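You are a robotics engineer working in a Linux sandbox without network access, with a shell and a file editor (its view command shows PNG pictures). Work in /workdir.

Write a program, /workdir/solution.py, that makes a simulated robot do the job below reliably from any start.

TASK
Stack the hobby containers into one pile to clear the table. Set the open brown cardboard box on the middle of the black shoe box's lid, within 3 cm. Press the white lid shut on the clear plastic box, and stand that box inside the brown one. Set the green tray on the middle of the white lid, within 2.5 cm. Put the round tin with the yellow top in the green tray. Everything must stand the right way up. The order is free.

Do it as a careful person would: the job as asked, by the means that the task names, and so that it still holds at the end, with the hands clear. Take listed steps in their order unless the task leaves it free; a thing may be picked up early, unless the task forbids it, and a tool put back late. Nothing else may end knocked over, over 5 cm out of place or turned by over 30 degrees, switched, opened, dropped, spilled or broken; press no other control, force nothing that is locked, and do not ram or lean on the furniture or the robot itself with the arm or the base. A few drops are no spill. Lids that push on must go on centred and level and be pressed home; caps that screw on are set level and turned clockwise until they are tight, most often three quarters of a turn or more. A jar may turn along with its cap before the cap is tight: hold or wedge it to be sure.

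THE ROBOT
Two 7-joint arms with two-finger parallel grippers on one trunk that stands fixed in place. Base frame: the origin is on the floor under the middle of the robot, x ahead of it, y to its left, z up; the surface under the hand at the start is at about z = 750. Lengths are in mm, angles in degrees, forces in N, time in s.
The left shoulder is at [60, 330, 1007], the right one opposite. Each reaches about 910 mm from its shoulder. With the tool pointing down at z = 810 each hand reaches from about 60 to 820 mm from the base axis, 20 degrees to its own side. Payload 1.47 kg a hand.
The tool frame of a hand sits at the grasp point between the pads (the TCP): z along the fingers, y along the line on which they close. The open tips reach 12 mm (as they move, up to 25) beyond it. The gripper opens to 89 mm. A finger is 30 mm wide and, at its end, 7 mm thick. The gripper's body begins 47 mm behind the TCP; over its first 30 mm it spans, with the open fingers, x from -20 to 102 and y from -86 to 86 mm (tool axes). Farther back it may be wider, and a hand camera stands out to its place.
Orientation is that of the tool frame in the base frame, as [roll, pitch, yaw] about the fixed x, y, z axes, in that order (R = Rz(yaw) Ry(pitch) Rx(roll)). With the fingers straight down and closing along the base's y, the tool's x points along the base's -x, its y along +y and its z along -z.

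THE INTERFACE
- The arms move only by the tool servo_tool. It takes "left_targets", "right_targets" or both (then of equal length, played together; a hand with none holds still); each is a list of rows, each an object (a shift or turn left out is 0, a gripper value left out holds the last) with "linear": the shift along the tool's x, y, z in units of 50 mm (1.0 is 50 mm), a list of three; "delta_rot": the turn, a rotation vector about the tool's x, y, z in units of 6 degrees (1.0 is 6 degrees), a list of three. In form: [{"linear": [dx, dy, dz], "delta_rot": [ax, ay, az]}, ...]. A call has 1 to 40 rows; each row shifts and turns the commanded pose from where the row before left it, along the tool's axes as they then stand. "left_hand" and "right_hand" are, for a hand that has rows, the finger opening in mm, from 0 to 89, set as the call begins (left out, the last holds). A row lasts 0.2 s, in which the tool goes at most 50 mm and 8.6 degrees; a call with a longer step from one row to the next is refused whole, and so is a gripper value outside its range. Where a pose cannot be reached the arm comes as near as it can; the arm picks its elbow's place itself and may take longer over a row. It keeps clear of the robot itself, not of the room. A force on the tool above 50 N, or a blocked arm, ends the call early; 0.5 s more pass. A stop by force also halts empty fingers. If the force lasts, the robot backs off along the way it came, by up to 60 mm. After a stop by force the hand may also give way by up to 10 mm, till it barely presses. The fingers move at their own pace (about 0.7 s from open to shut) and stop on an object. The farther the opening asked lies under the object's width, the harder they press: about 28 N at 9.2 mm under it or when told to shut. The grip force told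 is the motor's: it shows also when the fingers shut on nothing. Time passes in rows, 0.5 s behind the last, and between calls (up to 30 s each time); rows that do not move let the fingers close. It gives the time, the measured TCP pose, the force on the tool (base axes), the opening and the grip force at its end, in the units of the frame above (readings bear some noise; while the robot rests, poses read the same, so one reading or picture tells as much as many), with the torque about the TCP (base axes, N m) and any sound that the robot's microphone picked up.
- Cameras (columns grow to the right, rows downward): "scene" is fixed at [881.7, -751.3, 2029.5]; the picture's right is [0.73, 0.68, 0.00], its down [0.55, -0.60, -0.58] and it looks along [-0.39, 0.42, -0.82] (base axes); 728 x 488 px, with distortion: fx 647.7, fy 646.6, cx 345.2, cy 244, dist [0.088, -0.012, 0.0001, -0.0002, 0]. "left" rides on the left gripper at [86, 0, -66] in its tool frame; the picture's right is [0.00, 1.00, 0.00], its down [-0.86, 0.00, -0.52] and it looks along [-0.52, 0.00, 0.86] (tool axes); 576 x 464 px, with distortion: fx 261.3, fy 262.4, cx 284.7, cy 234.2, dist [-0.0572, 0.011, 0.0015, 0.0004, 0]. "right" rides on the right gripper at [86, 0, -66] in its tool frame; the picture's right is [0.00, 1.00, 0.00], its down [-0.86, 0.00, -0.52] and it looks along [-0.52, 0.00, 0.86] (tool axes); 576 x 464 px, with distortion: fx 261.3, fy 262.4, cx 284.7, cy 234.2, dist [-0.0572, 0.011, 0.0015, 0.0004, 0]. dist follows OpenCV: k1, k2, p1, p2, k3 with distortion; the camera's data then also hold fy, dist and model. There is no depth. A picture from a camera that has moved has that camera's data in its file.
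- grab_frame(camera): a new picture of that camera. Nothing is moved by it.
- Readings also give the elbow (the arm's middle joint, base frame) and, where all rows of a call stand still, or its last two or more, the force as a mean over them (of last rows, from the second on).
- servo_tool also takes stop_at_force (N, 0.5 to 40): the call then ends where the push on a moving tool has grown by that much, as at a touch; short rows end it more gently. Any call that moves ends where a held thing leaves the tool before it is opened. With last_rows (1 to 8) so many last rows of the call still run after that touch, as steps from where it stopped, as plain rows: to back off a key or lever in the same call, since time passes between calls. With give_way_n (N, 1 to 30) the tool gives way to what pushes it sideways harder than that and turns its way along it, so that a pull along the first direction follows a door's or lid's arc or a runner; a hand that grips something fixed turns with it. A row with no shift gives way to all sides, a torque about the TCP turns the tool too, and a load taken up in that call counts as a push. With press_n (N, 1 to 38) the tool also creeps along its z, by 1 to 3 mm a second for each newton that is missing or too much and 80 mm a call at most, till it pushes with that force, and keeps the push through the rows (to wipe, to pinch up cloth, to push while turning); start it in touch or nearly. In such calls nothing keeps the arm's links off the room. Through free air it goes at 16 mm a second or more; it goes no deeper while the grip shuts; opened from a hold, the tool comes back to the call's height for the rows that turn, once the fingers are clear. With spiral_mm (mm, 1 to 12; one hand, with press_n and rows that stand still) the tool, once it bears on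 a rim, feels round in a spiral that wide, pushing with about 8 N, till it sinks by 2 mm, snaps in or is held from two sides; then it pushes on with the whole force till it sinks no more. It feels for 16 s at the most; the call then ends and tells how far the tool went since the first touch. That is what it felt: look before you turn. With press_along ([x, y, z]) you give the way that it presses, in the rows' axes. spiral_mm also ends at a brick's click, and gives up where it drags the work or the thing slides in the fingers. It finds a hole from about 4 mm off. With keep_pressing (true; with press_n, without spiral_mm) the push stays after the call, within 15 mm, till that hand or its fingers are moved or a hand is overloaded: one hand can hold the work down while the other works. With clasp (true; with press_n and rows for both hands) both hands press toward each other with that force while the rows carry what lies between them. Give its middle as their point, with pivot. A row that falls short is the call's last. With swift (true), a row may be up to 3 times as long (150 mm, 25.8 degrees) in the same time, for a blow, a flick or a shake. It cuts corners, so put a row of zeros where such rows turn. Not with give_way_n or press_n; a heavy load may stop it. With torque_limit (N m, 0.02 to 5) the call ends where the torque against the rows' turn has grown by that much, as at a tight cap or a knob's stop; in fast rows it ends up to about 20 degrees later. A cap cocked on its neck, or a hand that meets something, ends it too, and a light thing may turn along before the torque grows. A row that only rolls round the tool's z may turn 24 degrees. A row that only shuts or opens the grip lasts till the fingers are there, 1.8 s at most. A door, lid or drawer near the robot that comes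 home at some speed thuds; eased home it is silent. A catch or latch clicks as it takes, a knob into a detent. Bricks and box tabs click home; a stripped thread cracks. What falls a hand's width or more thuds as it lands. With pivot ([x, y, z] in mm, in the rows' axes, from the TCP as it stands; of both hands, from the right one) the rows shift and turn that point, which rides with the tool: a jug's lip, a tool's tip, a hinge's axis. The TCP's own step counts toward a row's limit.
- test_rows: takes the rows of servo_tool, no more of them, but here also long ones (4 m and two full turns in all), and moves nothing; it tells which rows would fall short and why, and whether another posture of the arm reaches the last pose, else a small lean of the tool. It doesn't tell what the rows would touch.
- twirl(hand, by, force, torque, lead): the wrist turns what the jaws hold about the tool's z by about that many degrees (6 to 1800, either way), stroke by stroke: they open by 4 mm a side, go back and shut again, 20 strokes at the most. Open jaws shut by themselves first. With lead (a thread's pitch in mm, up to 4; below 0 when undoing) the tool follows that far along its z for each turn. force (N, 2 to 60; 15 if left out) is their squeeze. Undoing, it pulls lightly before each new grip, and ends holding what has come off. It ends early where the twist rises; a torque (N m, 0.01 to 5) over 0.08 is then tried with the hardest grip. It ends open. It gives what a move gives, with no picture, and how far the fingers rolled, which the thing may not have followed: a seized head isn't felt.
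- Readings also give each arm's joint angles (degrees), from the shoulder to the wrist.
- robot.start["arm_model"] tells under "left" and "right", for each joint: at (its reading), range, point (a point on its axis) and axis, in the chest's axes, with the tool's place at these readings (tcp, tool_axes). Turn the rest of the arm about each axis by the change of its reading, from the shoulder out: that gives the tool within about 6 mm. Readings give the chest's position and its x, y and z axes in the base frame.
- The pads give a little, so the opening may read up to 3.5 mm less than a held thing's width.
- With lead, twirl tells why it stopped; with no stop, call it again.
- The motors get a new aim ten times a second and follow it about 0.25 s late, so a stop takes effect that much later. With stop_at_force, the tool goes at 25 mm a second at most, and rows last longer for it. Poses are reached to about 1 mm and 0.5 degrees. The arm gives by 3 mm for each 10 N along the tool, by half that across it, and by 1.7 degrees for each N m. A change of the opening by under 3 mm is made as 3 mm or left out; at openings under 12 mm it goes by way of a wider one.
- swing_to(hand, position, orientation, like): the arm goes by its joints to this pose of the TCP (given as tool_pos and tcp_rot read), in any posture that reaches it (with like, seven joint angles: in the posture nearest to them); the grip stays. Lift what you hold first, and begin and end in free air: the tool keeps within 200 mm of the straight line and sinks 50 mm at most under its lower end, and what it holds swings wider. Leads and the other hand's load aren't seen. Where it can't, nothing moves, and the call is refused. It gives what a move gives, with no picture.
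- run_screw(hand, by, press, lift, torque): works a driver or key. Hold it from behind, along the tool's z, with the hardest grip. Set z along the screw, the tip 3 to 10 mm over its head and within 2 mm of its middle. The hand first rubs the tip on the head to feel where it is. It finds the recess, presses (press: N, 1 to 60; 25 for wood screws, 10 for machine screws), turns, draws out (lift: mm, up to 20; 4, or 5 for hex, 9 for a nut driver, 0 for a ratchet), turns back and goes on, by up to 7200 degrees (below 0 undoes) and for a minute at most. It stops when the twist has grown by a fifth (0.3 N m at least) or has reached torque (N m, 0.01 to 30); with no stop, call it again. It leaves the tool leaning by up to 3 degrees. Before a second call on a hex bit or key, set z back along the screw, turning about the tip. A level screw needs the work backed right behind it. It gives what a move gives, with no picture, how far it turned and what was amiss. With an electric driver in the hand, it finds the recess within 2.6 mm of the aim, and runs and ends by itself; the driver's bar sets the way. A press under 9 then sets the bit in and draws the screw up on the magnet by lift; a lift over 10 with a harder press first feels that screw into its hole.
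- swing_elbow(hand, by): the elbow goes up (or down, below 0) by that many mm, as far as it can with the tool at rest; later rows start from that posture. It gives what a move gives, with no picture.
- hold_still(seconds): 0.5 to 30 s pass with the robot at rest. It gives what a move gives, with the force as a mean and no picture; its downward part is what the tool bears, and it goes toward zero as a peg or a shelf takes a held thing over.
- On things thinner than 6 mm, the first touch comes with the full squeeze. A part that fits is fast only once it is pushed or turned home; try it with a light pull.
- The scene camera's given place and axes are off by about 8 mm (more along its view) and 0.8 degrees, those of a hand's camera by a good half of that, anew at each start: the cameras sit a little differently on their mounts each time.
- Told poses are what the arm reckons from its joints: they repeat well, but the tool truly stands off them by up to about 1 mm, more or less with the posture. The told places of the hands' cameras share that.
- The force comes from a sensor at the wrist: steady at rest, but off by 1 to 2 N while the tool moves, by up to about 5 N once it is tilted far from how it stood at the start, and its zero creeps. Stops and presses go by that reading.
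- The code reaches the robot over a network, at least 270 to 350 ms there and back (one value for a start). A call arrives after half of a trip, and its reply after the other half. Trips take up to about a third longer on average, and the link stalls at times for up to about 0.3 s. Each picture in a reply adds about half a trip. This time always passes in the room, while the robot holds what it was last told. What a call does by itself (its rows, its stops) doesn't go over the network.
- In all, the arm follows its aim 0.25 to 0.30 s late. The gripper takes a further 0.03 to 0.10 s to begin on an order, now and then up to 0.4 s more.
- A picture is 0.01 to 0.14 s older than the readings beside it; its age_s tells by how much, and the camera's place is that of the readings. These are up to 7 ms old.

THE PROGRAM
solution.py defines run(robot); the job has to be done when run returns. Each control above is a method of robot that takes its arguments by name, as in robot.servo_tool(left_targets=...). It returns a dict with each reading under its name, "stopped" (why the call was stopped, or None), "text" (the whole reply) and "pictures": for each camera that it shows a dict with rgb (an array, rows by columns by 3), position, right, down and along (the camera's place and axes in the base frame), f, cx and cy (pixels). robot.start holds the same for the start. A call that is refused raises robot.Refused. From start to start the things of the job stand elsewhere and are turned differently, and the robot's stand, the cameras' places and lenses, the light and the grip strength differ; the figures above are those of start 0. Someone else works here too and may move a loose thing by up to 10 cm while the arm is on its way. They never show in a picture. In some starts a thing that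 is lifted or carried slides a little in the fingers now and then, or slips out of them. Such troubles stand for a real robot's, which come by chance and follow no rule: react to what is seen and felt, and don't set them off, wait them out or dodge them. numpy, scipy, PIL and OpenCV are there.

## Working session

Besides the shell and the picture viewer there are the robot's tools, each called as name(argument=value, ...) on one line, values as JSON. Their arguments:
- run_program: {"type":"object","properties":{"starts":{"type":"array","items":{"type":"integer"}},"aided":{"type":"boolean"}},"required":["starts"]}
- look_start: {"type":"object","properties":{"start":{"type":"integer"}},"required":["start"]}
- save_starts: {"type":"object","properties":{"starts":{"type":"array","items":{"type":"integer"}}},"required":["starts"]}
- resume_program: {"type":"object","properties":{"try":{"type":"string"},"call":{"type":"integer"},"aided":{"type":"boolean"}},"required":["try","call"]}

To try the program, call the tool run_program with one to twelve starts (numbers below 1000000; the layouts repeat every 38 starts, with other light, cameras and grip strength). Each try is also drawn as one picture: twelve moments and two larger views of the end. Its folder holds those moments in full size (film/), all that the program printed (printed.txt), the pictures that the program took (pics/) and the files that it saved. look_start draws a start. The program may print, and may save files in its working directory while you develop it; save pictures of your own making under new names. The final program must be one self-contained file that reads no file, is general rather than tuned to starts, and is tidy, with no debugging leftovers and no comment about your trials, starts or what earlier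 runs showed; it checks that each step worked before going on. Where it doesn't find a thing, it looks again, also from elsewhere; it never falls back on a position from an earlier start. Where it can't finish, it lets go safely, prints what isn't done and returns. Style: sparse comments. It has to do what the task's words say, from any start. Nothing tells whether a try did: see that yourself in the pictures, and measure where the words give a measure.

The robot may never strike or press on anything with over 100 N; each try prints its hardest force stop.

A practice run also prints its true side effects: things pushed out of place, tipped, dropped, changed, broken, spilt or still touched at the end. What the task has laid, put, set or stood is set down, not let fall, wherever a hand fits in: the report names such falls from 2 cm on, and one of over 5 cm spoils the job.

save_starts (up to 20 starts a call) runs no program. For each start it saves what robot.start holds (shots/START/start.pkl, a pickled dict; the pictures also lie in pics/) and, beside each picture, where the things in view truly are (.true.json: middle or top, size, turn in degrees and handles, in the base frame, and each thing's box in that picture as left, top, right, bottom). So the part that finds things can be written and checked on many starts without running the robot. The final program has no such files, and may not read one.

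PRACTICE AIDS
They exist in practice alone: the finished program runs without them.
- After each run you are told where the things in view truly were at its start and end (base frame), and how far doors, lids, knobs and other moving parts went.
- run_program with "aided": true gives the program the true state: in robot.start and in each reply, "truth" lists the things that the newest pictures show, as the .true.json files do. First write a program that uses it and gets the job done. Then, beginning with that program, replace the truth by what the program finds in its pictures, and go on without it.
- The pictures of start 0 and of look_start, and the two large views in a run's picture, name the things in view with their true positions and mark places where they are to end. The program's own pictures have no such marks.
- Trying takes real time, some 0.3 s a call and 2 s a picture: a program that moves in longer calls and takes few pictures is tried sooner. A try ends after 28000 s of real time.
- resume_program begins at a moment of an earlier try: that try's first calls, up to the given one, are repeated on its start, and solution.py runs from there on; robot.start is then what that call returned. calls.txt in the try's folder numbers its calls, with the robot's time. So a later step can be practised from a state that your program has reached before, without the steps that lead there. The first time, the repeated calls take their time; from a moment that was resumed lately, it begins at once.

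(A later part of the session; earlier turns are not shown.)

```bash
cd /workdir && wc -l src/*.py && cat src/a_base.py src/b_vision.py
```

```text
  350 src/a_base.py
  354 src/b_vision.py
  175 src/c_arm.py
  495 src/d_job.py
 1374 total
"""Stacks the hobby containers on the shoe box.

Things are found by fitting their outlines to the hand cameras' pictures, and are set down by touch.
Lengths are in mm, angles in degrees. A thing's frame sits at the middle of its underside.
"""
from contextlib import suppress
from dataclasses import dataclass
from functools import lru_cache
from itertools import product
from typing import Callable

import cv2
import numpy as np
from scipy.spatial.transform import Rotation

TABLE = 750.0
SAFE_Z = 1030.0
STRETCH = 635.0
FINGER_POINTS = 54
UP = np.array([0.0, 0.0, 1.0])
STILL = [{'linear': [0, 0, 0]}]


class Unfinished(Exception):
    """The job cannot be taken further."""


class Setback(Exception):
    """A step went wrong and may be tried again."""


# ---------------------------------------------------------------- geometry

def rot(axes, degrees):
    return Rotation.from_euler(axes, degrees, degrees=True).as_matrix()


def about(axis, degrees):
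    return Rotation.from_rotvec(np.multiply(axis, degrees), degrees=True).as_matrix()


def wrap(angle, period=360):
    return (angle + period / 2) % period - period / 2


def unit(angle):
    return np.array([np.cos(np.radians(angle)), np.sin(np.radians(angle)), 0.0])


def bearing(v):
    return np.degrees(np.arctan2(v[1], v[0]))


def down(way, tilt=0):
    """Fingers down, with the camera on the side of the heading `way` and the tips tilted to that side."""
    return rot('z', way) @ rot('y', -tilt) @ np.diag([1.0, -1.0, -1.0])


def heading(R):
    """The tool's turn about the vertical, leaving its lean aside."""
    return bearing((R[0, 0] - R[1, 1], R[1, 0] + R[0, 1]))


def fingertip(opening):
    return np.interp(opening, [0, 15, 25, 40, 60, 89], [24.4, 25.1, 25.2, 24.2, 21.0, 12.2])


@lru_cache
def hand(opening):
    """Points on the fingers, then on the rest of the hand and the wrist, each with the room that it wants."""
    y, z = opening / 2, fingertip(opening)
    finger = ((0, 0), (6, 0), (12, 0), (0, 14), (13, 14), (0, 28), (14, 28), (0, 42), (18, 42))
    body = [(x, y + 26, z - 52) for x in (-10, 10)] + [(x, 52 + 0.4 * opening, -66) for x in (-8, 8)]
    body += [*product((-24, 4, 32), (0, 26, 52), [-47]), *product((-36, 36), (25, 50), (-95, -140)),
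             (-56, 16, -80), (-56, 16, -122), (76, 15, -78), (100, 15, -62), (110, 15, -80), (60, 5, -105)]
    wrist = [(*(40 * unit(a))[:2], back) for a, back in product(range(0, 181, 45), (-180, -235, -290))]
    half = ([(x, y + out, z - up, 2) for x, (out, up) in product((-15, 0, 15), finger)]
            + [(*p, 9) for p in body] + [(*p, 25) for p in wrist])
    return np.array([(x, s * y, z, room) for x, y, z, room in half for s in (1, -1)])


def ring(z, length, width, radius):
    """Points round a level rectangle with rounded corners."""
    points = []
    for k, (sx, sy) in enumerate(((1, 1), (-1, 1), (-1, -1), (1, -1))):
        corner = np.array([sx * (length / 2 - radius), sy * (width / 2 - radius), z])
        points += [corner + radius * unit(90 * k + a) for a in np.linspace(0, 90, 7 if radius else 1)]
    return np.array(points)


class Pose:
    def __init__(self, p=(0, 0, 0), R=np.eye(3)):
        self.p, self.R = np.array(p, float), R

    def __matmul__(self, other):
        if isinstance(other, Pose):
            return Pose(self @ other.p, self.R @ other.R)
        return self.p + np.asarray(other, float) @ self.R.T

    def __add__(self, shift):
        return Pose(self.p + shift, self.R)

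    def inverse(self):
        return Pose(-self.p @ self.R, self.R.T)

    def back(self, distance):
        return self + -distance * self.R[:, 2]

    def at_height(self, z):
        return self + (z - self.p[2]) * UP

    def varied(self, change):
        return Pose(self.p + change[:3], about(change[3:], 1) @ self.R)

    def turned(self, angle):
        return Pose(self.p, self.R @ rot('z', angle))

    def level(self, z):
        return Pose([*self.p[:2], z], rot('z', self.yaw))

    def flipped(self, height):
        """The same place for a thing of that height, the other way up."""
        return self @ Pose(height * UP, rot('x', 180))

    def apart(self, other):
        return np.linalg.norm((self.p - other.p)[:2])

    def angle_to(self, other):
        return np.degrees(Rotation.from_matrix(self.R.T @ other.R).magnitude())

    @property
    def yaw(self):
        return bearing(self.R[:, 0])

    @property
    def tilt(self):
        return np.degrees(np.arccos(np.clip(self.R[2, 2], -1, 1)))

    @property
    def lean(self):
        """Of a tool, from pointing straight down."""
        return 180 - self.tilt


# ---------------------------------------------------------------- the things

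def share(rgb, weights):
    return rgb @ np.float32(weights) / (rgb.sum(-1) + 40)


def paleness(rgb):
    return rgb.min(-1) / 200


def greyness(rgb):
    return rgb.min(-1) / (rgb.max(-1) + 1)


def white(rgb):
    return (greyness(rgb) > 0.78) & (rgb.min(-1) > 115)


def yellow(rgb):
    """Overexposed yellow is paler."""
    return share(rgb, (0.5, 0.5, -1)) > np.where(rgb[..., 0] > 250, 0.05, 0.11)


def bare_table(rgb):
    return share(rgb, (1, 0, -1)) < -0.12


@dataclass(eq=False)
class Grasp:
    pose: Pose              # of the tool, in the thing's frame
    opening: float          # of the fingers: coming, leaving
    release: float
    gauge: tuple            # range of the opening when the thing is held
    cost: float = 0.0
    squeeze: float = 0.0
    shallow: bool = False   # on a rim so low that the inner finger has to bear on the thing


@dataclass(eq=False)
class Thing:
    name: str
    rings: tuple            # (z, length, width, corner radius), the widest near the top first
    height: float
    tone: Callable          # grows from the surroundings into the thing
    colour: Callable        # true for its pixels
    clear: bool = False     # then that holds on the blue table only
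    shiny: bool = False     # then tone and colour are those of its top, and the rest is metal
    flat: bool = True       # lies level when left to itself
    floor: float = 0.0      # height at which it bears the next thing
    cavity: tuple = ()      # heights between which it is hollow
    grasps: tuple = ()      # for taking it to the pile
    rescues: tuple = ()     # for taking it however it has fallen
    task: str = ''
    tolerance: float = 0.0  # from the middle of the thing below
    turns: tuple = (0, 180)
    pose: Pose = None
    view: object = None
    placed: bool = False    # has been set down on the pile by hand
    astray: bool = False    # may lie anywhere, any way up
    misses: int = 0         # failures to take it, in a row

    def __post_init__(self):
        self.hull = np.vstack([ring(*r) for r in self.rings])
        self.body = np.vstack([self.hull, ring(0, *self.rings[-1][1:])])
        self.half = np.array(self.rings[0][1:3]) / 2
        self.round = self.half[0] == self.half[1]
        self.sight = max(160, 1.7 * np.linalg.norm(self.half))

    def renew(self, pose, view):
        """Takes the new pose, in that of its like-looking turns which is nearest to the old one."""
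        turn = wrap(pose.yaw - self.pose.yaw) if self.pose else 0
        self.pose, self.view = pose.turned(-turn if self.round else -180 * round(turn / 180)), view

    def setback(self, what, missed=False):
        self.astray, self.placed = True, False
        self.misses += missed
        return Setback(f'the {self.name} {what}')

    @property
    def middle(self):
        return self.pose @ (self.height / 2 * UP)

    def landing(self, grasp):
        """A pose on the table, as near upright as the grasp allows, from which it tips upright if it can."""
        axis = np.cross(grasp.pose.R[:, 2], -UP) + 1e-3 * grasp.pose.R[:, 1] * [1, 1, 0]
        axis /= np.linalg.norm(axis)
        foot = (ring(0, *self.rings[-1][1:]) @ np.cross(axis, UP)).max()
        tipping = np.degrees(np.arctan2(foot, self.height / 2))
        shape = grasp.pose @ hand(grasp.release)[:, :3]
        for tilt in (*np.linspace(0, tipping - 10, 9), *[90] * bool(self.round), 180):
            R = about(axis, tilt)
            pose = Pose((TABLE - (self.body @ R[2]).min()) * UP - R @ (self.height / 2 * UP) * [1, 1, 0], R)
            if (pose @ grasp.pose).lean < 68 and ((pose @ shape)[:, 2] - TABLE > hand(0)[:, 3]).all():
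                return pose
        return None

    def beside(self, points):
        """How far the points lie outside the thing's walls, and their heights in its frame."""
        local, corner = self.pose.inverse() @ points, self.rings[0][3]
        out, z = abs(local[:, :2]) - self.half + corner, local[:, 2]
        taper = (self.half[0] - self.rings[-1][1] / 2) * np.clip(1 - z / self.height, 0, 1)
        return np.linalg.norm(np.maximum(out, 0), axis=1) + np.minimum(out.max(1), 0) - corner + taper, z

    def distance(self, points):
        side, z = self.beside(points)
        outside = np.max([side, z - self.height, -z], 0)
        if not self.cavity:
            return outside
        return np.maximum(outside, np.min([-side - 2, z - self.cavity[0], self.cavity[1] - z], 0))

    def hint(self, rgb):
        """True for pixels that may be the thing's, whichever way up it lies."""
        if self.shiny:
            return share(rgb, (1, 0, -1)) > -0.02
        return self.colour(rgb) | (self.clear & ~bare_table(rgb))

    def contrast(self, inside, outside, deep):
        step = (inside - outside)[..., 0] / 250 if self.shiny else self.tone(inside) - self.tone(outside)
        fitting = self.hint(inside) & ~(white(deep) if self.clear else ~self.hint(deep))
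        return np.clip(step / 0.1, -1, 1) * (0.2 + 0.8 * fitting)


def pinch(tips, way, tilt=0, beyond=24.5, lead=0):
    """Tool pose whose fingertips end at `tips`, or with their lower corner at that height and `lead` ahead."""
    lean = np.sin(np.radians(tilt))
    return Pose(tips + 15 * abs(lean) * UP + lead * lean * unit(way), down(way, tilt)).back(beyond)


def by_faces(tips, way):
    """The two tool poses that point along the heading `way` and close on a thing's top and underside."""
    return [Pose(tips, down(way, 90) @ rot('z', turn)).back(24.5) for turn in (90, -90)]


def walls(x, y):
    """The middles of four walls, each with both headings that run along it."""
    return [(rot('z', 90 * k) @ [(x, y)[k % 2], 0, 0], 90 * (k + s)) for k, s in product(range(4), (1, -1))]


def make_things():
    sides, ends = (1, -1), (0, 180)
    shoe = Thing('black shoe box', ((120, 317, 199, 2), (84, 317, 199, 2), (0, 311, 191, 2)), 120,
                 lambda c: c[..., 2] / -300, lambda c: c.max(-1) < 125, floor=120)

    def box_grasps(*tilts):
        return [Grasp(pinch(p + 20 * unit(h) + 11.5 * UP, h, t), 40, 30, (0.8, 6), abs(t))
                for (p, h), t in product(walls(98, 105.5), tilts)]

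    box = Thing('brown box', ((36, 200.8, 215.4, 0), (0, 200.8, 215.4, 0)), 36,
                lambda c: share(c, (1, 0, -1)), lambda c: share(c, (1, 0, -1)) > 0.08, floor=1.5, cavity=(1.5, 99),
                grasps=box_grasps(0), rescues=box_grasps(0, 25),
                task='set the brown box on the shoe box', tolerance=15, turns=(0, 90, 180, 270))

    # The clear box's wall leans outward, and only a deep pinch along it carries the box level.
    tub = Thing('clear box', ((59.5, 162.4, 90.3, 25.5), (61, 161.4, 89.3, 25.5), (0, 140, 68, 15.5)), 61,
                paleness, lambda c: (greyness(c) > 0.35) & (share(c, (1, 0, -1)) < -0.04), clear=True,
                floor=60.5, cavity=(1.5, 199),
                grasps=[Grasp(Pose([0, s * 37.2, 34], rot('x', -6 * s) @ down(h)), 34, 30, (1.2, 7))
                        for s, h in product(sides, ends)],
                task='stand the clear box in the brown one', tolerance=25)
    tub.rescues = (
        tub.grasps
        + [Grasp(Pose([s * 77, 0, 50], rot('y', 8 * s)) @ pinch(-24 * UP, h, t, lead=18), 34, 30, (1.2, 11), 30)
           for s, h, t in product(sides, (90, 270), (0, 25, 45, -25, -45))]
        + [Grasp(Pose().flipped(61) @ pinch(36 * UP, h, t, 17, lead=-35), 89, 89, (64, 82), 20, 50)
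           for h, t in product(ends, (0, 30, 50, 65, 78, -30, -50))])

    lid = Thing('white lid', ((15.5, 170.2, 98.2, 30), (17, 165.2, 93.2, 27.5), (0.5, 170.2, 98.2, 30)), 17,
                paleness, white, flat=False, floor=17, cavity=(-99, 12),
                grasps=[Grasp(pinch([0, s * 42.5, 13.5], h), 26, 20, (10, 15), shallow=True)
                        for s, h in product(sides, ends)],
                task='press the white lid shut', tolerance=30)
    lid.rescues = (
        [Grasp(pinch(p + 13.5 * UP, h), 26, 20, (10, 15), 60 * (h % 180 > 0), shallow=True)
         for p, h in walls(78.5, 42.5)]
        + [Grasp(Pose().flipped(17) @ pinch(p + 7 * UP, h, t, lead=8), 28, 28, (1, 9))
           for (p, h), t in product(walls(84, 48), (0, 25, 45, 56, 64, -25))]
        + [Grasp(pose, 46, 46, (8, 30), 40) for p, h in walls(60, 24)[::2]
           for shift in ((0, -45, 45) if p[1] ** 2 > 1 else (0,))
           for pose in by_faces(p + [shift, 0, 8], h + 90)])

    def tray_grasps(spots, tilts, cost, lead):
        return [Grasp(pinch(p + 4.5 * UP, h, t, lead=lead), 26, 20, (0.8, 6), cost * abs(t))
                for (p, h), t in product(spots, tilts)]

    rims = walls(63.5, 43.5)
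    tray = Thing('green tray', ((16, 129, 89.2, 0), (0, 129, 89.2, 0)), 16,
                 lambda c: share(c, (-1, 2, -1)), lambda c: share(c, (-1, 2, -1)) > 0.1, floor=1.5, cavity=(1.5, 99),
                 grasps=tray_grasps([(p, h) for p, h in rims if h % 180 == 0], (0, 12, 22, 32, 40), 6, -60),
                 task='set the green tray on the lid', tolerance=12)
    tray.rescues = (tray_grasps(rims, (0, 25, 45, -25), 1, 8)
                    + [Grasp(pose, 46, 46, (8, 19), 40) for p, h in walls(40, 20)[::2]
                       for pose in by_faces(p + 8 * UP, h + 90)])

    ways = range(0, 360, 15)
    tin = Thing('round tin', ((23.7, 75.8, 75.8, 37.9),), 24,
                lambda c: share(c, (0.6, 0.6, -1.2)), yellow, shiny=True,
                grasps=[Grasp(pinch(3.5 * UP, h, t, 17), 89, 86, (71, 78), 6 * t, 60)
                        for h, t in product(ways, (0, 12, 22))],
                task='put the tin in the tray', tolerance=28, turns=(90, 270))
    tin.rescues = (
        [Grasp(side @ pinch(z * UP, h, t, 17, lead=14), 89, 89, (68, 78), 4 * z, 60)
         for side, z, h, t in product((Pose(), Pose().flipped(24)), (3.5, 11), ways, (0, 25, 45, 60, -25, -40))]
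        + [Grasp(pose, 50, 50, (19, 27), 60, 10) for h in ways for pose in by_faces(12 * UP, h)])
    return shoe, box, tub, lid, tray, tin


# ---------------------------------------------------------------- seeing

MOUNT_SLACK = (5, 5, 8, 0.5, 0.5, 0.5)
FLAT = (30, 30, 1e-3, 1e-3, 1e-3, 10)
LEVEL = (30, 30, 8, 1e-3, 1e-3, 10)
< truncated lines 362-435 >
...ach + 3.1, 0.5)
        lines = uv[:, None] + steps[:, None] * across[:, None]
        seen = sample(self.free, lines[:, ::3], cv2.INTER_NEAREST).all(1)
        profile = np.mean([sample(self.tone(thing), lines + d * along[:, None]) for d in (-1.2, 0, 1.2)], 0)
        drop, steps = profile[:, :-6] - profile[:, 6:], steps[3:-3]
        row = np.arange(len(drop))
        best = np.argmax((drop * np.exp(-0.6 * (steps / reach) ** 2))[:, 2:-2], 1) + 2
        best += (drop[row, best + 1] > drop[row, best]).astype(int) - (drop[row, best - 1] > drop[row, best])
        a, b, c = (drop[row, best + k] for k in (-1, 0, 1))
        offset = steps[best] + 0.5 * np.clip((a - c) / np.minimum(2 * (a - 2 * b + c), -1e-6), -0.5, 0.5)
        return points[seen], (uv + offset[:, None] * across)[seen], (across / scale ** 2)[seen], b[seen] > 0.04

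    def misfit(self, pose, edges, mount=None):
        points, uv, normals, _ = edges
        return ((self.project(pose @ points, mount) - uv) * normals).sum(1)

    def match(self, thing, pose):
        """How well the picture bears out the pose, from 0 to 1. It must be pinned along both axes."""
        edges = self.edges(thing, pose, 4)
        points, distinct = edges[0], edges[3]
        if len(points) < 20:
            return 0.0
        hits = distinct & (abs(self.misfit(pose, edges)) < 1.5)
        beyond = abs(points[:, :2]) - thing.half
        for axis in (0, 1):
            sides = [(beyond.argmax(1) == axis) & (points[:, axis] * s > 0) for s in (1, -1)]
            if max(hits[side].sum() / (side.sum() + 2) for side in sides) < 0.45:
                return 0.0
        return hits.mean() * min(1.0, 0.7 + len(points) / 400)

    def plausible(self, thing, pose, expected=False):
        """Whether the colours fit inside the outline and, for a thing found anew on the table, around it."""
        grid = [(x * thing.half[0], y * thing.half[1], thing.height)
                for x, y in product(np.linspace(-0.7, 0.7, 9), repeat=2)]
        inside = self.colours(pose @ grid)
        coloured = len(inside) < 8 or thing.colour(inside).mean() > (0.3 if thing.clear else 0.65)
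        if pose.p[2] > TABLE + 50:
            return coloured or thing.clear
        around = self.colours(pose @ ring(thing.height, *(2 * thing.half + 40), thing.half.min()))
        return coloured and (expected or bare_table(around).sum() > 0.27 * len(around))

    def shows_table(self, points):
        """True for points behind which the bare table is seen, so that nothing can be there."""
        uv = self.project(points)
        return bare_table(sample(self.rgb, uv)) & (sample(self.free, uv, cv2.INTER_NEAREST) > 0)

    def outlines(self, hulls, count=48):
        """Pixels round the outline of each of many sets of points, and the outward normals there."""
        uv = self.project(hulls).astype(np.float32)
        compass = np.float32([unit(a)[:2] for a in range(0, 361, 15)])
        loop = np.take_along_axis(uv, (uv @ compass.T).argmax(1)[..., None], 1)
        length = np.cumsum(np.linalg.norm(np.diff(loop, axis=1, prepend=loop[:, :1]), axis=2) + 1e-3, 1)
        lap = 2 * np.arange(len(loop))[:, None]
        known, wanted = (lap + length / length[:, -1:]).ravel(), lap + (np.arange(count) + 0.5) / count
        here, ahead = (np.dstack([np.interp(wanted + d, known, loop[..., k].ravel()) for k in (0, 1)])
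                       for d in (0, 0.002))
        along = (ahead - here) / (np.linalg.norm(ahead - here, axis=2, keepdims=True) + 1e-9)
        return here, along[..., ::-1] * [1, -1]

    def candidates(self, thing, area, count=4, cell=4.0):
        """Likely level poses in an area (middle, half sizes), by a template search in the view from above."""
        (x, y, z), (dx, dy) = area
        xs, ys = np.arange(x - dx, x + dx, cell), np.arange(y - dy, y + dy, cell)
        grid = np.dstack([*np.meshgrid(xs, ys), np.full((len(ys), len(xs)), z + thing.height)])
        uv = self.project(grid)
        free = cv2.erode(sample(self.free, uv, cv2.INTER_NEAREST), np.ones((3, 3), np.uint8))
        free &= (self.rays(grid)[1] > 20) & (np.linalg.norm(grid - self.told.p, axis=2) < 800)
        tone = cv2.GaussianBlur(sample(self.tone(thing), uv), (0, 0), 0.8)
        gy, gx = np.gradient(tone)
        weight = free / np.maximum(np.hypot(gx, gy), 0.04)
        inflow = -np.gradient(gx * weight, axis=1) - np.gradient(gy * weight, axis=0)
        outline = ring(*thing.rings[0])[:, :2].astype(np.float32) / cell
        field = (inflow / cv2.arcLength(outline, True)
                 + 0.5 * free * thing.colour(sample(self.rgb, uv)) / cv2.contourArea(outline)).astype(np.float32)
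        middle = int(np.linalg.norm(thing.half) / cell) + 2
        yaws = [0] if thing.round else range(0, 180, 5)
        scores = []
        for yaw in yaws:
            template = np.zeros((2 * middle + 1,) * 2, np.uint8)
            corners = (outline @ rot('z', yaw)[:2, :2].T + middle) * 16
            cv2.fillConvexPoly(template, corners.round().astype(np.int32), 255, cv2.LINE_AA, 4)
            scores.append(cv2.filter2D(field, -1, template / np.float32(255), borderType=cv2.BORDER_CONSTANT))
        best, turn = np.max(scores, 0), np.argmax(scores, 0)
        for _ in range(count):
            j, i = np.unravel_index(best.argmax(), best.shape)
            if best[j, i] < 0.35:
                break
            pose = Pose([xs[i], ys[j], z], rot('z', yaws[turn[j, i]]))
            yield pose
            if not thing.round and thing.half.min() > 0.8 * thing.half.max():
                yield pose.turned(90)
            cv2.circle(best, (int(i), int(j)), 7, 0, -1)


def fit(thing, guess, views, slack, frame=None, start=0, calibrate=False):
    """The pose near `guess` that fits the outlines in the views; with `calibrate`, also the camera's mount.

    `slack` is the expected shift along, and turn about, the axes of `frame`.
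    """
    mount = views[0].mount
    frame = frame or Pose(guess.p)
    spread = np.array([*slack, *(MOUNT_SLACK if calibrate else ())], float)
    x = np.zeros(len(spread)) + start

    def unpack(x):
        return frame @ Pose().varied(x[:6]) @ frame.inverse() @ guess, (x[6:] if calibrate else mount)

    for reach in (14, 10, 6, 4, 3):
        edges = [view.edges(thing, unpack(x)[0], reach, unpack(x)[1]) for view in views]
        distinct = np.concatenate([e[3] for e in edges])
        if distinct.sum() < 12:
            break

        def misfit(x):
            pose, offset = unpack(x)
            return np.concatenate([view.misfit(pose, e, offset) for view, e in zip(views, edges)])[distinct]

        error = misfit(x)
        slopes = np.stack([(misfit(x + d) - error) / 0.01 for d in 0.01 * np.eye(len(x))], 1)
        step = np.zeros(len(x))
        for scale in np.geomspace(reach / 2, reach / 7, 6):
            weight = 0.45 / (1 + ((error + slopes @ step) / scale) ** 2)
            step = -np.linalg.solve(slopes.T * weight @ slopes + np.diag(spread ** -2),
                                    slopes.T @ (weight * error) + x / spread ** 2)
        x += step
    return unpack(x) if calibrate else unpack(x)[0]


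def track(view, thing, guess, tool, slack):
    """The pose of a held thing, or None. A large slide is believed only if it fits clearly better."""
    score, best = 0.35, None
    for start in (np.zeros(6), *(9 * s * np.eye(6)[axis] for axis, s in product((2, 3, 4), (1, -1)))):
        pose = fit(thing, guess, [view], slack, tool, start)
        match = view.match(thing, pose)
        if match > score + 0.15:
            score, best = match, pose
        if score > 0.7:
            break
    return best


def follow(view, thing):
    """The pose of a thing that stands level in the pile, or None."""
    pose = fit(thing, thing.pose, [view], FLAT)
    if view.match(thing, pose) > 0.5:
        return pose
    for start in view.candidates(thing, (thing.pose.p, (280, 280))):
        pose = fit(thing, start, [view], FLAT)
        if view.match(thing, pose) > 0.75 and view.plausible(thing, pose):
            return pose
    return None


def locate(view, thing, areas, guess=None, least=0.55):
    """The pose of a thing at rest in one of the areas, or None. It is level unless the picture says otherwise."""
    def judge(pose):
        pose = fit(thing, pose, [view], LOOSE)
        expected = guess is not None and pose.apart(guess) < 25
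        return view.plausible(thing, pose, expected) * (view.match(thing, pose) - 0.012 * max(0, pose.tilt - 4)), pose

    score, pose = judge(guess) if guess else (0, None)
    if score < 0.85:
        others = [judge(fit(thing, start, [view], LEVEL)) for area in areas for start in view.candidates(thing, area)]
        score, pose = max([(score, pose)] + others, key=lambda found: found[0])
    if score < least:
        return None
    z = min((middle[2] for middle, _ in areas), key=lambda z: abs(z - pose.p[2]))
    if thing.flat and abs(z - pose.p[2]) < 9:
        level = fit(thing, pose.level(z), [view], FLAT)
        if view.match(thing, level) > (0.5 if pose.tilt < 5 else score - 0.12):
            return level
    return pose


def agreement(thing, views, middles, turns, reach):
    """For many poses at once, how much contrast the views show across the outline, `reach` mm each way."""
    corners = thing.body[::1 + len(thing.body) // 40] - thing.height / 2 * UP
    hulls = middles[:, None] + corners @ turns.transpose(0, 2, 1)
    score = -0.03 * np.maximum(0, TABLE - 3 - hulls[..., 2].min(1))
    if thing.shiny:
        # Only metal that faces upward stands out; the rest mirrors the table.
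        upward = turns[:, 2] @ (corners / abs(corners).max(0)).T
        top = np.take_along_axis(hulls, upward.argmax(1)[:, None, None], 1)
        hulls = np.where(upward[..., None] > -0.1, hulls, top)
    for view in views:
        uv, normals = view.outlines(hulls)
        step = normals * np.maximum(1.2, reach * view.picture['f'] / view.rays(middles)[1])[:, None, None]
        inward = uv.mean(1, keepdims=True) - uv
        contrast = thing.contrast(*(sample(view.rgb, uv + d) for d in (-step, step, 0.3 * inward)))
        score += np.where(sample(view.free, uv, cv2.INTER_NEAREST), contrast, 0.2).mean(1) / len(views)
    return score


def search(thing, views, middle, spread, avoid=()):
    """The score and pose of a thing that may lie any way up, by a random search that narrows in."""
    random = np.random.default_rng(0)
    middles = middle + np.multiply(spread, random.uniform(-1, 1, (32000, 3)))
    votes = sum(thing.hint(sample(view.rgb, view.project(middles))).astype(float) for view in views)
    middles = middles[np.argsort(-(votes + 1.5 * random.random(len(votes))) * (middles[:, 2] > TABLE))[:6000]]
    angles = random.uniform(0, 360, middles.shape)
    angles[:, 1] = random.normal(random.choice([0, 0, 40, 65, 90, 115, 140, 180, 180], len(angles)), 10)
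    turns = Rotation.from_euler('zxz', angles, degrees=True)
    for keep, reach in zip(np.geomspace(400, 3, 14).astype(int), np.geomspace(14, 1.2, 14)):
        brood = max(1, min(200, 3000 // len(middles)))
        parents = np.repeat(np.arange(len(middles)), brood)
        steps = reach * random.uniform(0.2, 1.2, (len(parents), 1)) * random.normal(size=(2, len(parents), 3))
        steps[:, ::brood] = 0
        middles = middles[parents] + 0.7 * steps[0]
        turns = Rotation.from_rotvec(steps[1] / thing.half.mean()) * turns[parents]
        barred = sum(np.linalg.norm(middles - spot, axis=1) < 45 for spot in avoid)
        scores = (agreement(thing, views, middles, turns.as_matrix(), reach) - barred).reshape(-1, brood)
        best = np.argsort(-scores.max(1))[:keep]
        chosen = best * brood + scores.argmax(1)[best]
        middles, turns = middles[chosen], turns[chosen]
    return scores.max(), Pose(middles[0], turns[0].as_matrix()).back(thing.height / 2)


def shows_tabs(lid, pose, views):
    """Whether the two tabs of a lid's underside stand out above what the pose takes for its top."""
    tabs = pose @ list(product((-84.5, 84.5), np.linspace(-18, 18, 5), (20, 22, 24, 26)))
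    grey = []
    for view in views:
        outline = cv2.convexHull(view.project(pose @ lid.hull).astype(np.float32))
        beyond = [cv2.pointPolygonTest(outline, uv.tolist(), True) < -1.8 for uv in view.project(tabs)]
        white = view.colours(pose @ ring(14, 100, 50, 20))
        if any(beyond) and len(white):
            pixels = view.colours(tabs[beyond])
            grey += list((greyness(pixels) > 0.6) & (pixels.min(-1) > 0.55 * np.median(white.min(-1))))
    return sum(grey) > 0.45 * len(grey) + 2


def yellowness(tin, pose, views):
    """Above zero if the face that the pose takes for the tin's top looks yellow, below if it looks like metal."""
    face = pose @ np.vstack([ring(24, d, d, d / 2) for d in (20, 50)])
    pixels = [view.colours(face) for view in views if (pose.inverse() @ view.told.p)[2] > 50]
    return np.median(tin.tone(np.vstack(pixels))) - 0.13 if sum(map(len, pixels)) else 0.0


class Ground:
    """A map of the table from some views: how much bare room there is, and where something unknown may stand."""

    CELL, CORNER, SHAPE = 5, np.array([150, -900]), (190, 360)

    def __init__(self, views, things):
        self.views = views
        self.spots = np.dstack([np.indices(self.SHAPE).transpose(1, 2, 0) * self.CELL + self.CORNER,
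                                np.full(self.SHAPE, TABLE)])
        known = np.zeros(self.SHAPE, np.uint8)
        for thing in things:
            cv2.fillConvexPoly(known, cv2.convexHull(np.int32(self.cells(thing.pose @ thing.body)[::-1]).T), 1)
        bare = self.empty(self.spots)
        self.room = self.CELL * cv2.distanceTransform(np.uint8(bare & (known == 0)), cv2.DIST_L2, 5)
        self.unknown = ~bare & (cv2.dilate(known, np.ones((5, 5), np.uint8)) == 0)

    def cells(self, points):
        index = np.clip(((points[:, :2] - self.CORNER) / self.CELL).round(), 0, np.subtract(self.SHAPE, 1))
        return tuple(index.astype(int).T)

    def empty(self, points):
        return np.any([view.shows_table(points) for view in self.views], 0)

    def risk(self, points):
        """Grows with the number of low points that may meet something unknown."""
        low = points[(points[:, 2] < TABLE + 110) & self.unknown[self.cells(points)]]
        return np.where(low[:, 2] < TABLE + 25, 8, 1)[~self.empty(low)].sum() if len(low) else 0

    def clearings(self, arm, count=4):
        """The roomiest bare spots within the arm's easy reach, with their radii."""
        reach = np.linalg.norm((self.spots - arm.shoulder)[..., :2], axis=2)
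        merit = self.room - abs(reach - 420) * 0.3 - 2 * np.maximum(0, abs(reach - 420) - 110)
        for _ in range(count):
            best = np.unravel_index(merit.argmax(), self.SHAPE)
            yield self.spots[best], self.room[best]
            merit[np.linalg.norm(self.spots - self.spots[best], axis=2) < 60] = -1e3
```

```bash
cd /workdir && cat src/c_arm.py
```

```text
# ---------------------------------------------------------------- moving

class Arm:
    """One arm with its camera."""

    def __init__(self, robot, side):
        self.robot, self.side = robot, side
        self.sign = 1 if side == 'left' else -1
        self.shoulder = np.add(robot.start['chest position'], robot.start['arm_model'][side]['point'][0])
        self.rest = Pose([340, self.sign * 450, 1100], down(0))
        self.mount = np.zeros(6)
        self.grasp = self.load = self.held = None
        self.read(robot.start)

    def read(self, reply):
        self.tool = Pose(reply[self.side + '_tool_pos'], rot('xyz', reply[self.side + '_tcp_rot']))
        self.opening = reply[self.side + '_gripper_width']
        self.told = reply.get('text') or ''

    def look(self):
        picture = self.robot.grab_frame(camera=self.side)['pictures'][self.side]
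        return View(picture, self.mount, self.tool, self.opening)

    def azimuth(self, pose):
        return bearing(pose.p - self.shoulder)

    def radius(self, pose):
        return np.linalg.norm((pose.p - self.shoulder)[:2])

    def twist(self, pose):
        return wrap(heading(pose.R) - self.azimuth(pose))

    def stretch(self, pose):
        """Distance from the shoulder to the nearest place that the wrist's first joint can take."""
        wrist = pose.back(247).p - self.shoulder
        along = wrist @ pose.R[:, 2]
        return np.hypot(np.linalg.norm(wrist - along * pose.R[:, 2]) - 76, along)

    def effort(self, pose):
        twist = abs(self.twist(pose))
        return (0.3 * twist + 10 * max(0, twist - 145) + 0.2 * self.radius(pose)
                + 2 * max(0, 300 - self.radius(pose.back(247)))
                + 10 * max(0, self.stretch(pose + 30 * UP) - STRETCH + 5))

    def reachable(self, pose):
        """The pose, shifted toward or away from the shoulder as far as reach demands."""
        outward = unit(self.azimuth(pose))
        pose = pose + outward * max(0, 260 - self.radius(pose))
        while self.stretch(pose) > STRETCH and self.radius(pose) > 300:
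            pose = pose + -4 * outward
        return pose

    def between(self, start, end, step, swing=8.4):
        """Poses along a straight move whose turn goes the way round that keeps the wrist within its range."""
        a, b = (self.azimuth(pose) + self.twist(pose) for pose in (start, end))
        first = rot('z', -a) @ start.R
        lean = Rotation.from_matrix(first.T @ rot('z', -b) @ end.R).as_rotvec(degrees=True)
        turn = abs(b - a) + np.linalg.norm(lean)
        count = int(np.ceil(max(1, np.linalg.norm(end.p - start.p) / step, turn / swing)))
        return [Pose(start.p + t * (end.p - start.p), rot('z', a + t * (b - a)) @ first @ about(lean, t))
                for t in np.arange(1, count + 1) / count]

    def rows(self, poses, step, swing=8.4):
        way = [self.tool]
        for pose in poses:
            way += self.between(way[-1], pose, step, swing)
        return [{'linear': (row.p / 50).tolist(),
                 'delta_rot': (Rotation.from_matrix(row.R).as_rotvec(degrees=True) / 6).tolist()}
                for row in (start.inverse() @ end for start, end in zip(way, way[1:]))]

    def can_follow(self, poses):
        try:
            reply = self.robot.test_rows(**{self.side + '_targets': self.rows(poses, 250, 32)})
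        except self.robot.Refused:
            return False
        return 'every row is in reach' in reply['text']

    def servo(self, rows, opening=None, **options):
        """Plays the rows and gives the reason if they were stopped. Notices a lost load."""
        if opening is not None:
            options[self.side + '_hand'] = float(opening)
        stop = ''
        for i in range(0, len(rows), 40):
            reply = self.robot.servo_tool(**{self.side + '_targets': rows[i:i + 40]}, **options)
            self.read(reply)
            stop = reply['stopped'] or ''
            if stop:
                break
        if self.load and ('left the tool' in stop or self.opening < self.grasp.gauge[0]):
            raise self.unload().setback('slipped out')
        return stop

    def unload(self):
        thing, self.load = self.load, None
        thing.pose = self.tool @ self.held
        return thing

    def at(self, pose, within):
        return np.linalg.norm(self.tool.p - pose.p) < within and self.tool.angle_to(pose) < within / 2

    def move(self, *poses, step=45, opening=None):
        stop = self.servo(self.rows(poses, step) + STILL, opening)
        if not stop and not self.at(poses[-1], 3):
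            stop = self.servo(self.rows(poses[-1:], 15) + STILL, stop_at_force=12)
        if stop or not self.at(poses[-1], 6):
            raise Setback(f'the {self.side} arm did not get through')

    def feel(self, pose, force, step=2):
        """Goes slowly toward the pose; true if something was touched on the way."""
        return bool(self.servo(self.rows([pose], step), stop_at_force=force))

    def press(self, force):
        """Presses along the fingers; true if something snaps."""
        self.servo(STILL * 8, press_n=force)
        return 'snap' in self.told

    def ease_off(self):
        self.servo(self.rows([self.tool.back(30)], 6) + STILL)

    def grip(self, opening):
        self.servo(STILL * 3, opening)

    def let_go(self, distance):
        """Opens the fingers if they were to hold something, and draws them back."""
        if self.load:
            self.unload()
        if self.grasp:
            self.grip(self.grasp.release)
        self.grasp = None
        self.move(self.reachable(self.tool.back(distance)), step=15)

    def route(self, start, end):
        """Poses that lead above everything on the table."""
        z = max(SAFE_Z + 1.5 * max(0, start.lean - 40, end.lean - 40), min(start.p[2], end.p[2]))
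        return [self.reachable(p.at_height(z)) for p in (start, end) if p.p[2] < z and start.apart(end) > 30] + [end]

    def travel(self, pose, opening=None):
        self.move(*self.route(self.tool, self.reachable(pose)), opening=opening)

    @property
    def parked(self):
        return self.at(self.rest, 8)

    def park(self):
        if not self.parked:
            self.travel(self.rest)

    def unfold(self):
        """Swings to the resting place in a posture from which the whole table can be worked."""
        try:
            self.read(self.robot.swing_to(hand=self.side, position=self.rest.p.tolist(), orientation=[180, 0, 0],
                                          like=[0, -20, 0, 110, 0, 90, 0]))
        except self.robot.Refused:
            return False
        return self.parked

    def viewpoint(self, thing, turn=0, farther=0):
        """A pose from which the camera has the whole thing in sight."""
        top = Pose(thing.middle + thing.height / 2 * UP)
        tilt = np.clip((self.radius(top) - 600) / 6, 0, 35)
        R = down(self.azimuth(top), tilt) @ rot('z', -turn)
        return self.reachable(Pose(top.p, R).back(thing.sight + farther))

    def round_about(self, middle):
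        """Poses that show the surroundings of a place from three sides."""
        ways = self.azimuth(middle) + np.array([-90, 0, 90])
        return [Pose(middle.p + 110 * unit(way), down(way)).at_height(1170) for way in ways]

    def lookouts(self):
        """Poses that between them show this arm's part of the table."""
        return [Pose([x, self.sign * y, z], down(self.sign * way, tilt)) for x, y, z, way, tilt in (
            (480, 480, 1200, 90, 0), (560, 250, 1180, 0, 25), (400, 450, 1180, 0, 0),
            (470, 150, 1180, -45, 0), (600, 480, 1150, 10, 25), (640, 150, 1130, -20, 30))]
```

```bash
cd /workdir && sed -n 1,92p src/b_vision.py
```

```text
# ---------------------------------------------------------------- seeing

MOUNT_SLACK = (5, 5, 8, 0.5, 0.5, 0.5)
FLAT = (30, 30, 1e-3, 1e-3, 1e-3, 10)
LEVEL = (30, 30, 8, 1e-3, 1e-3, 10)
LOOSE = (30, 30, 8, 5, 5, 10)
GRASPED = (4, 3, 3, 2, 2, 1)
SLID = (3, 0.5, 4, 3, 4, 0.5)


def sample(image, uv, how=cv2.INTER_LINEAR):
    values = cv2.remap(image, uv.astype(np.float32).reshape(-1, *uv.shape[-2:]), None, how)
    return values.reshape(uv.shape[:-1] + image.shape[2:])


class View:
    """One picture of a hand camera. `mount` is that camera's offset from its told place."""

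    def __init__(self, picture, mount, tool, opening):
        self.picture, self.mount = picture, mount
        self.rgb = cv2.GaussianBlur(picture['rgb'].astype(np.float32), (0, 0), 0.7)
        self.told = Pose(picture['position'], np.stack([picture[k] for k in ('right', 'down', 'along')], 1))
        self.tones = {}
        self.free = np.zeros(self.rgb.shape[:2], np.uint8)
        self.free[4:-30, 4:-4] = 1
        y, z = opening / 2, fingertip(opening)
        finger = ((y - 4, z + 4), (y + 12, z + 4), (y - 4, z - 60), (y + 20, z - 60))
        knuckle = ((y, z - 42), (y + 26, z - 42), (0, z - 80), (max(y + 26, 55), z - 80))
        for side, part in product((1, -1), (finger, knuckle)):
            self.hide(tool @ [(x, side * a, b) for x in (-18, 19) for a, b in part])

    def hide(self, points, margin=0):
        outline = cv2.convexHull(self.project(points).astype(np.int32))
        cv2.fillConvexPoly(self.free, outline, 0)
        if margin:
            cv2.polylines(self.free, [outline], True, 0, 2 * margin)

    def rays(self, points, mount=None):
        """Undistorted image coordinates and depths."""
        camera = self.told @ Pose().varied(self.mount if mount is None else mount)
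        local = (points - camera.p) @ camera.R
        depth = np.maximum(local[..., 2], 5)
        return np.clip(local[..., :2] / depth[..., None], -3, 3), depth

    def project(self, points, mount=None):
        x, y = np.moveaxis(self.rays(points, mount)[0], -1, 0)
        lens, r = self.picture, x * x + y * y
        k1, k2, p1, p2, k3 = lens['dist']
        gain = 1 + r * (k1 + r * (k2 + r * k3))
        return np.stack([(x * gain + 2 * p1 * x * y + p2 * (r + 2 * x * x)) * lens['f'] + lens['cx'],
                         (y * gain + 2 * p2 * x * y + p1 * (r + 2 * y * y)) * lens['fy'] + lens['cy']], -1)

    def tone(self, thing):
        if thing not in self.tones:
            self.tones[thing] = thing.tone(self.rgb).astype(np.float32)
        return self.tones[thing]

    def colours(self, points):
        """The pixels at those of the points that are in sight."""
        uv = self.project(points)
        return sample(self.rgb, uv)[sample(self.free, uv, cv2.INTER_NEAREST) > 0]

    def edges(self, thing, pose, reach, mount=None):
        """Searches across the thing's expected outline, `reach` pixels each way, for its edge.

        Gives the outline's points that are in sight (in the thing's frame), where their edges are seen,
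        the normals (scaled down for near points) and whether the edge is distinct.
        """
        corners = cv2.convexHull(self.rays(pose @ thing.hull, mount)[0].astype(np.float32), returnPoints=False)
        loop = thing.hull[np.append(corners, corners[0])]
        length = np.r_[0, np.cumsum(np.linalg.norm(np.diff(loop, axis=0), axis=1))]
        stations = (np.arange(160) + 0.5) / 160 * length[-1]
        points, ahead = (np.stack([np.interp(stations + d, length, c) for c in loop.T], 1) for d in (0, 0.3))
        uv = self.project(pose @ points, mount)
        along = self.project(pose @ ahead, mount) - uv
        along /= np.linalg.norm(along, axis=1, keepdims=True) + 1e-9
        scale = np.maximum(1, 200 / self.rays(pose @ points, mount)[1])[:, None]
        across = along[:, ::-1] * [1, -1] * scale
        steps = np.arange(-reach - 3, reach + 3.1, 0.5)
        lines = uv[:, None] + steps[:, None] * across[:, None]
        seen = sample(self.free, lines[:, ::3], cv2.INTER_NEAREST).all(1)
        profile = np.mean([sample(self.tone(thing), lines + d * along[:, None]) for d in (-1.2, 0, 1.2)], 0)
        drop, steps = profile[:, :-6] - profile[:, 6:], steps[3:-3]
        row = np.arange(len(drop))
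        best = np.argmax((drop * np.exp(-0.6 * (steps / reach) ** 2))[:, 2:-2], 1) + 2
        best += (drop[row, best + 1] > drop[row, best]).astype(int) - (drop[row, best - 1] > drop[row, best])
        a, b, c = (drop[row, best + k] for k in (-1, 0, 1))
        offset = steps[best] + 0.5 * np.clip((a - c) / np.minimum(2 * (a - 2 * b + c), -1e-6), -0.5, 0.5)
        return points[seen], (uv + offset[:, None] * across)[seen], (across / scale ** 2)[seen], b[seen] > 0.04

    def misfit(self, pose, edges, mount=None):
        points, uv, normals, _ = edges
```

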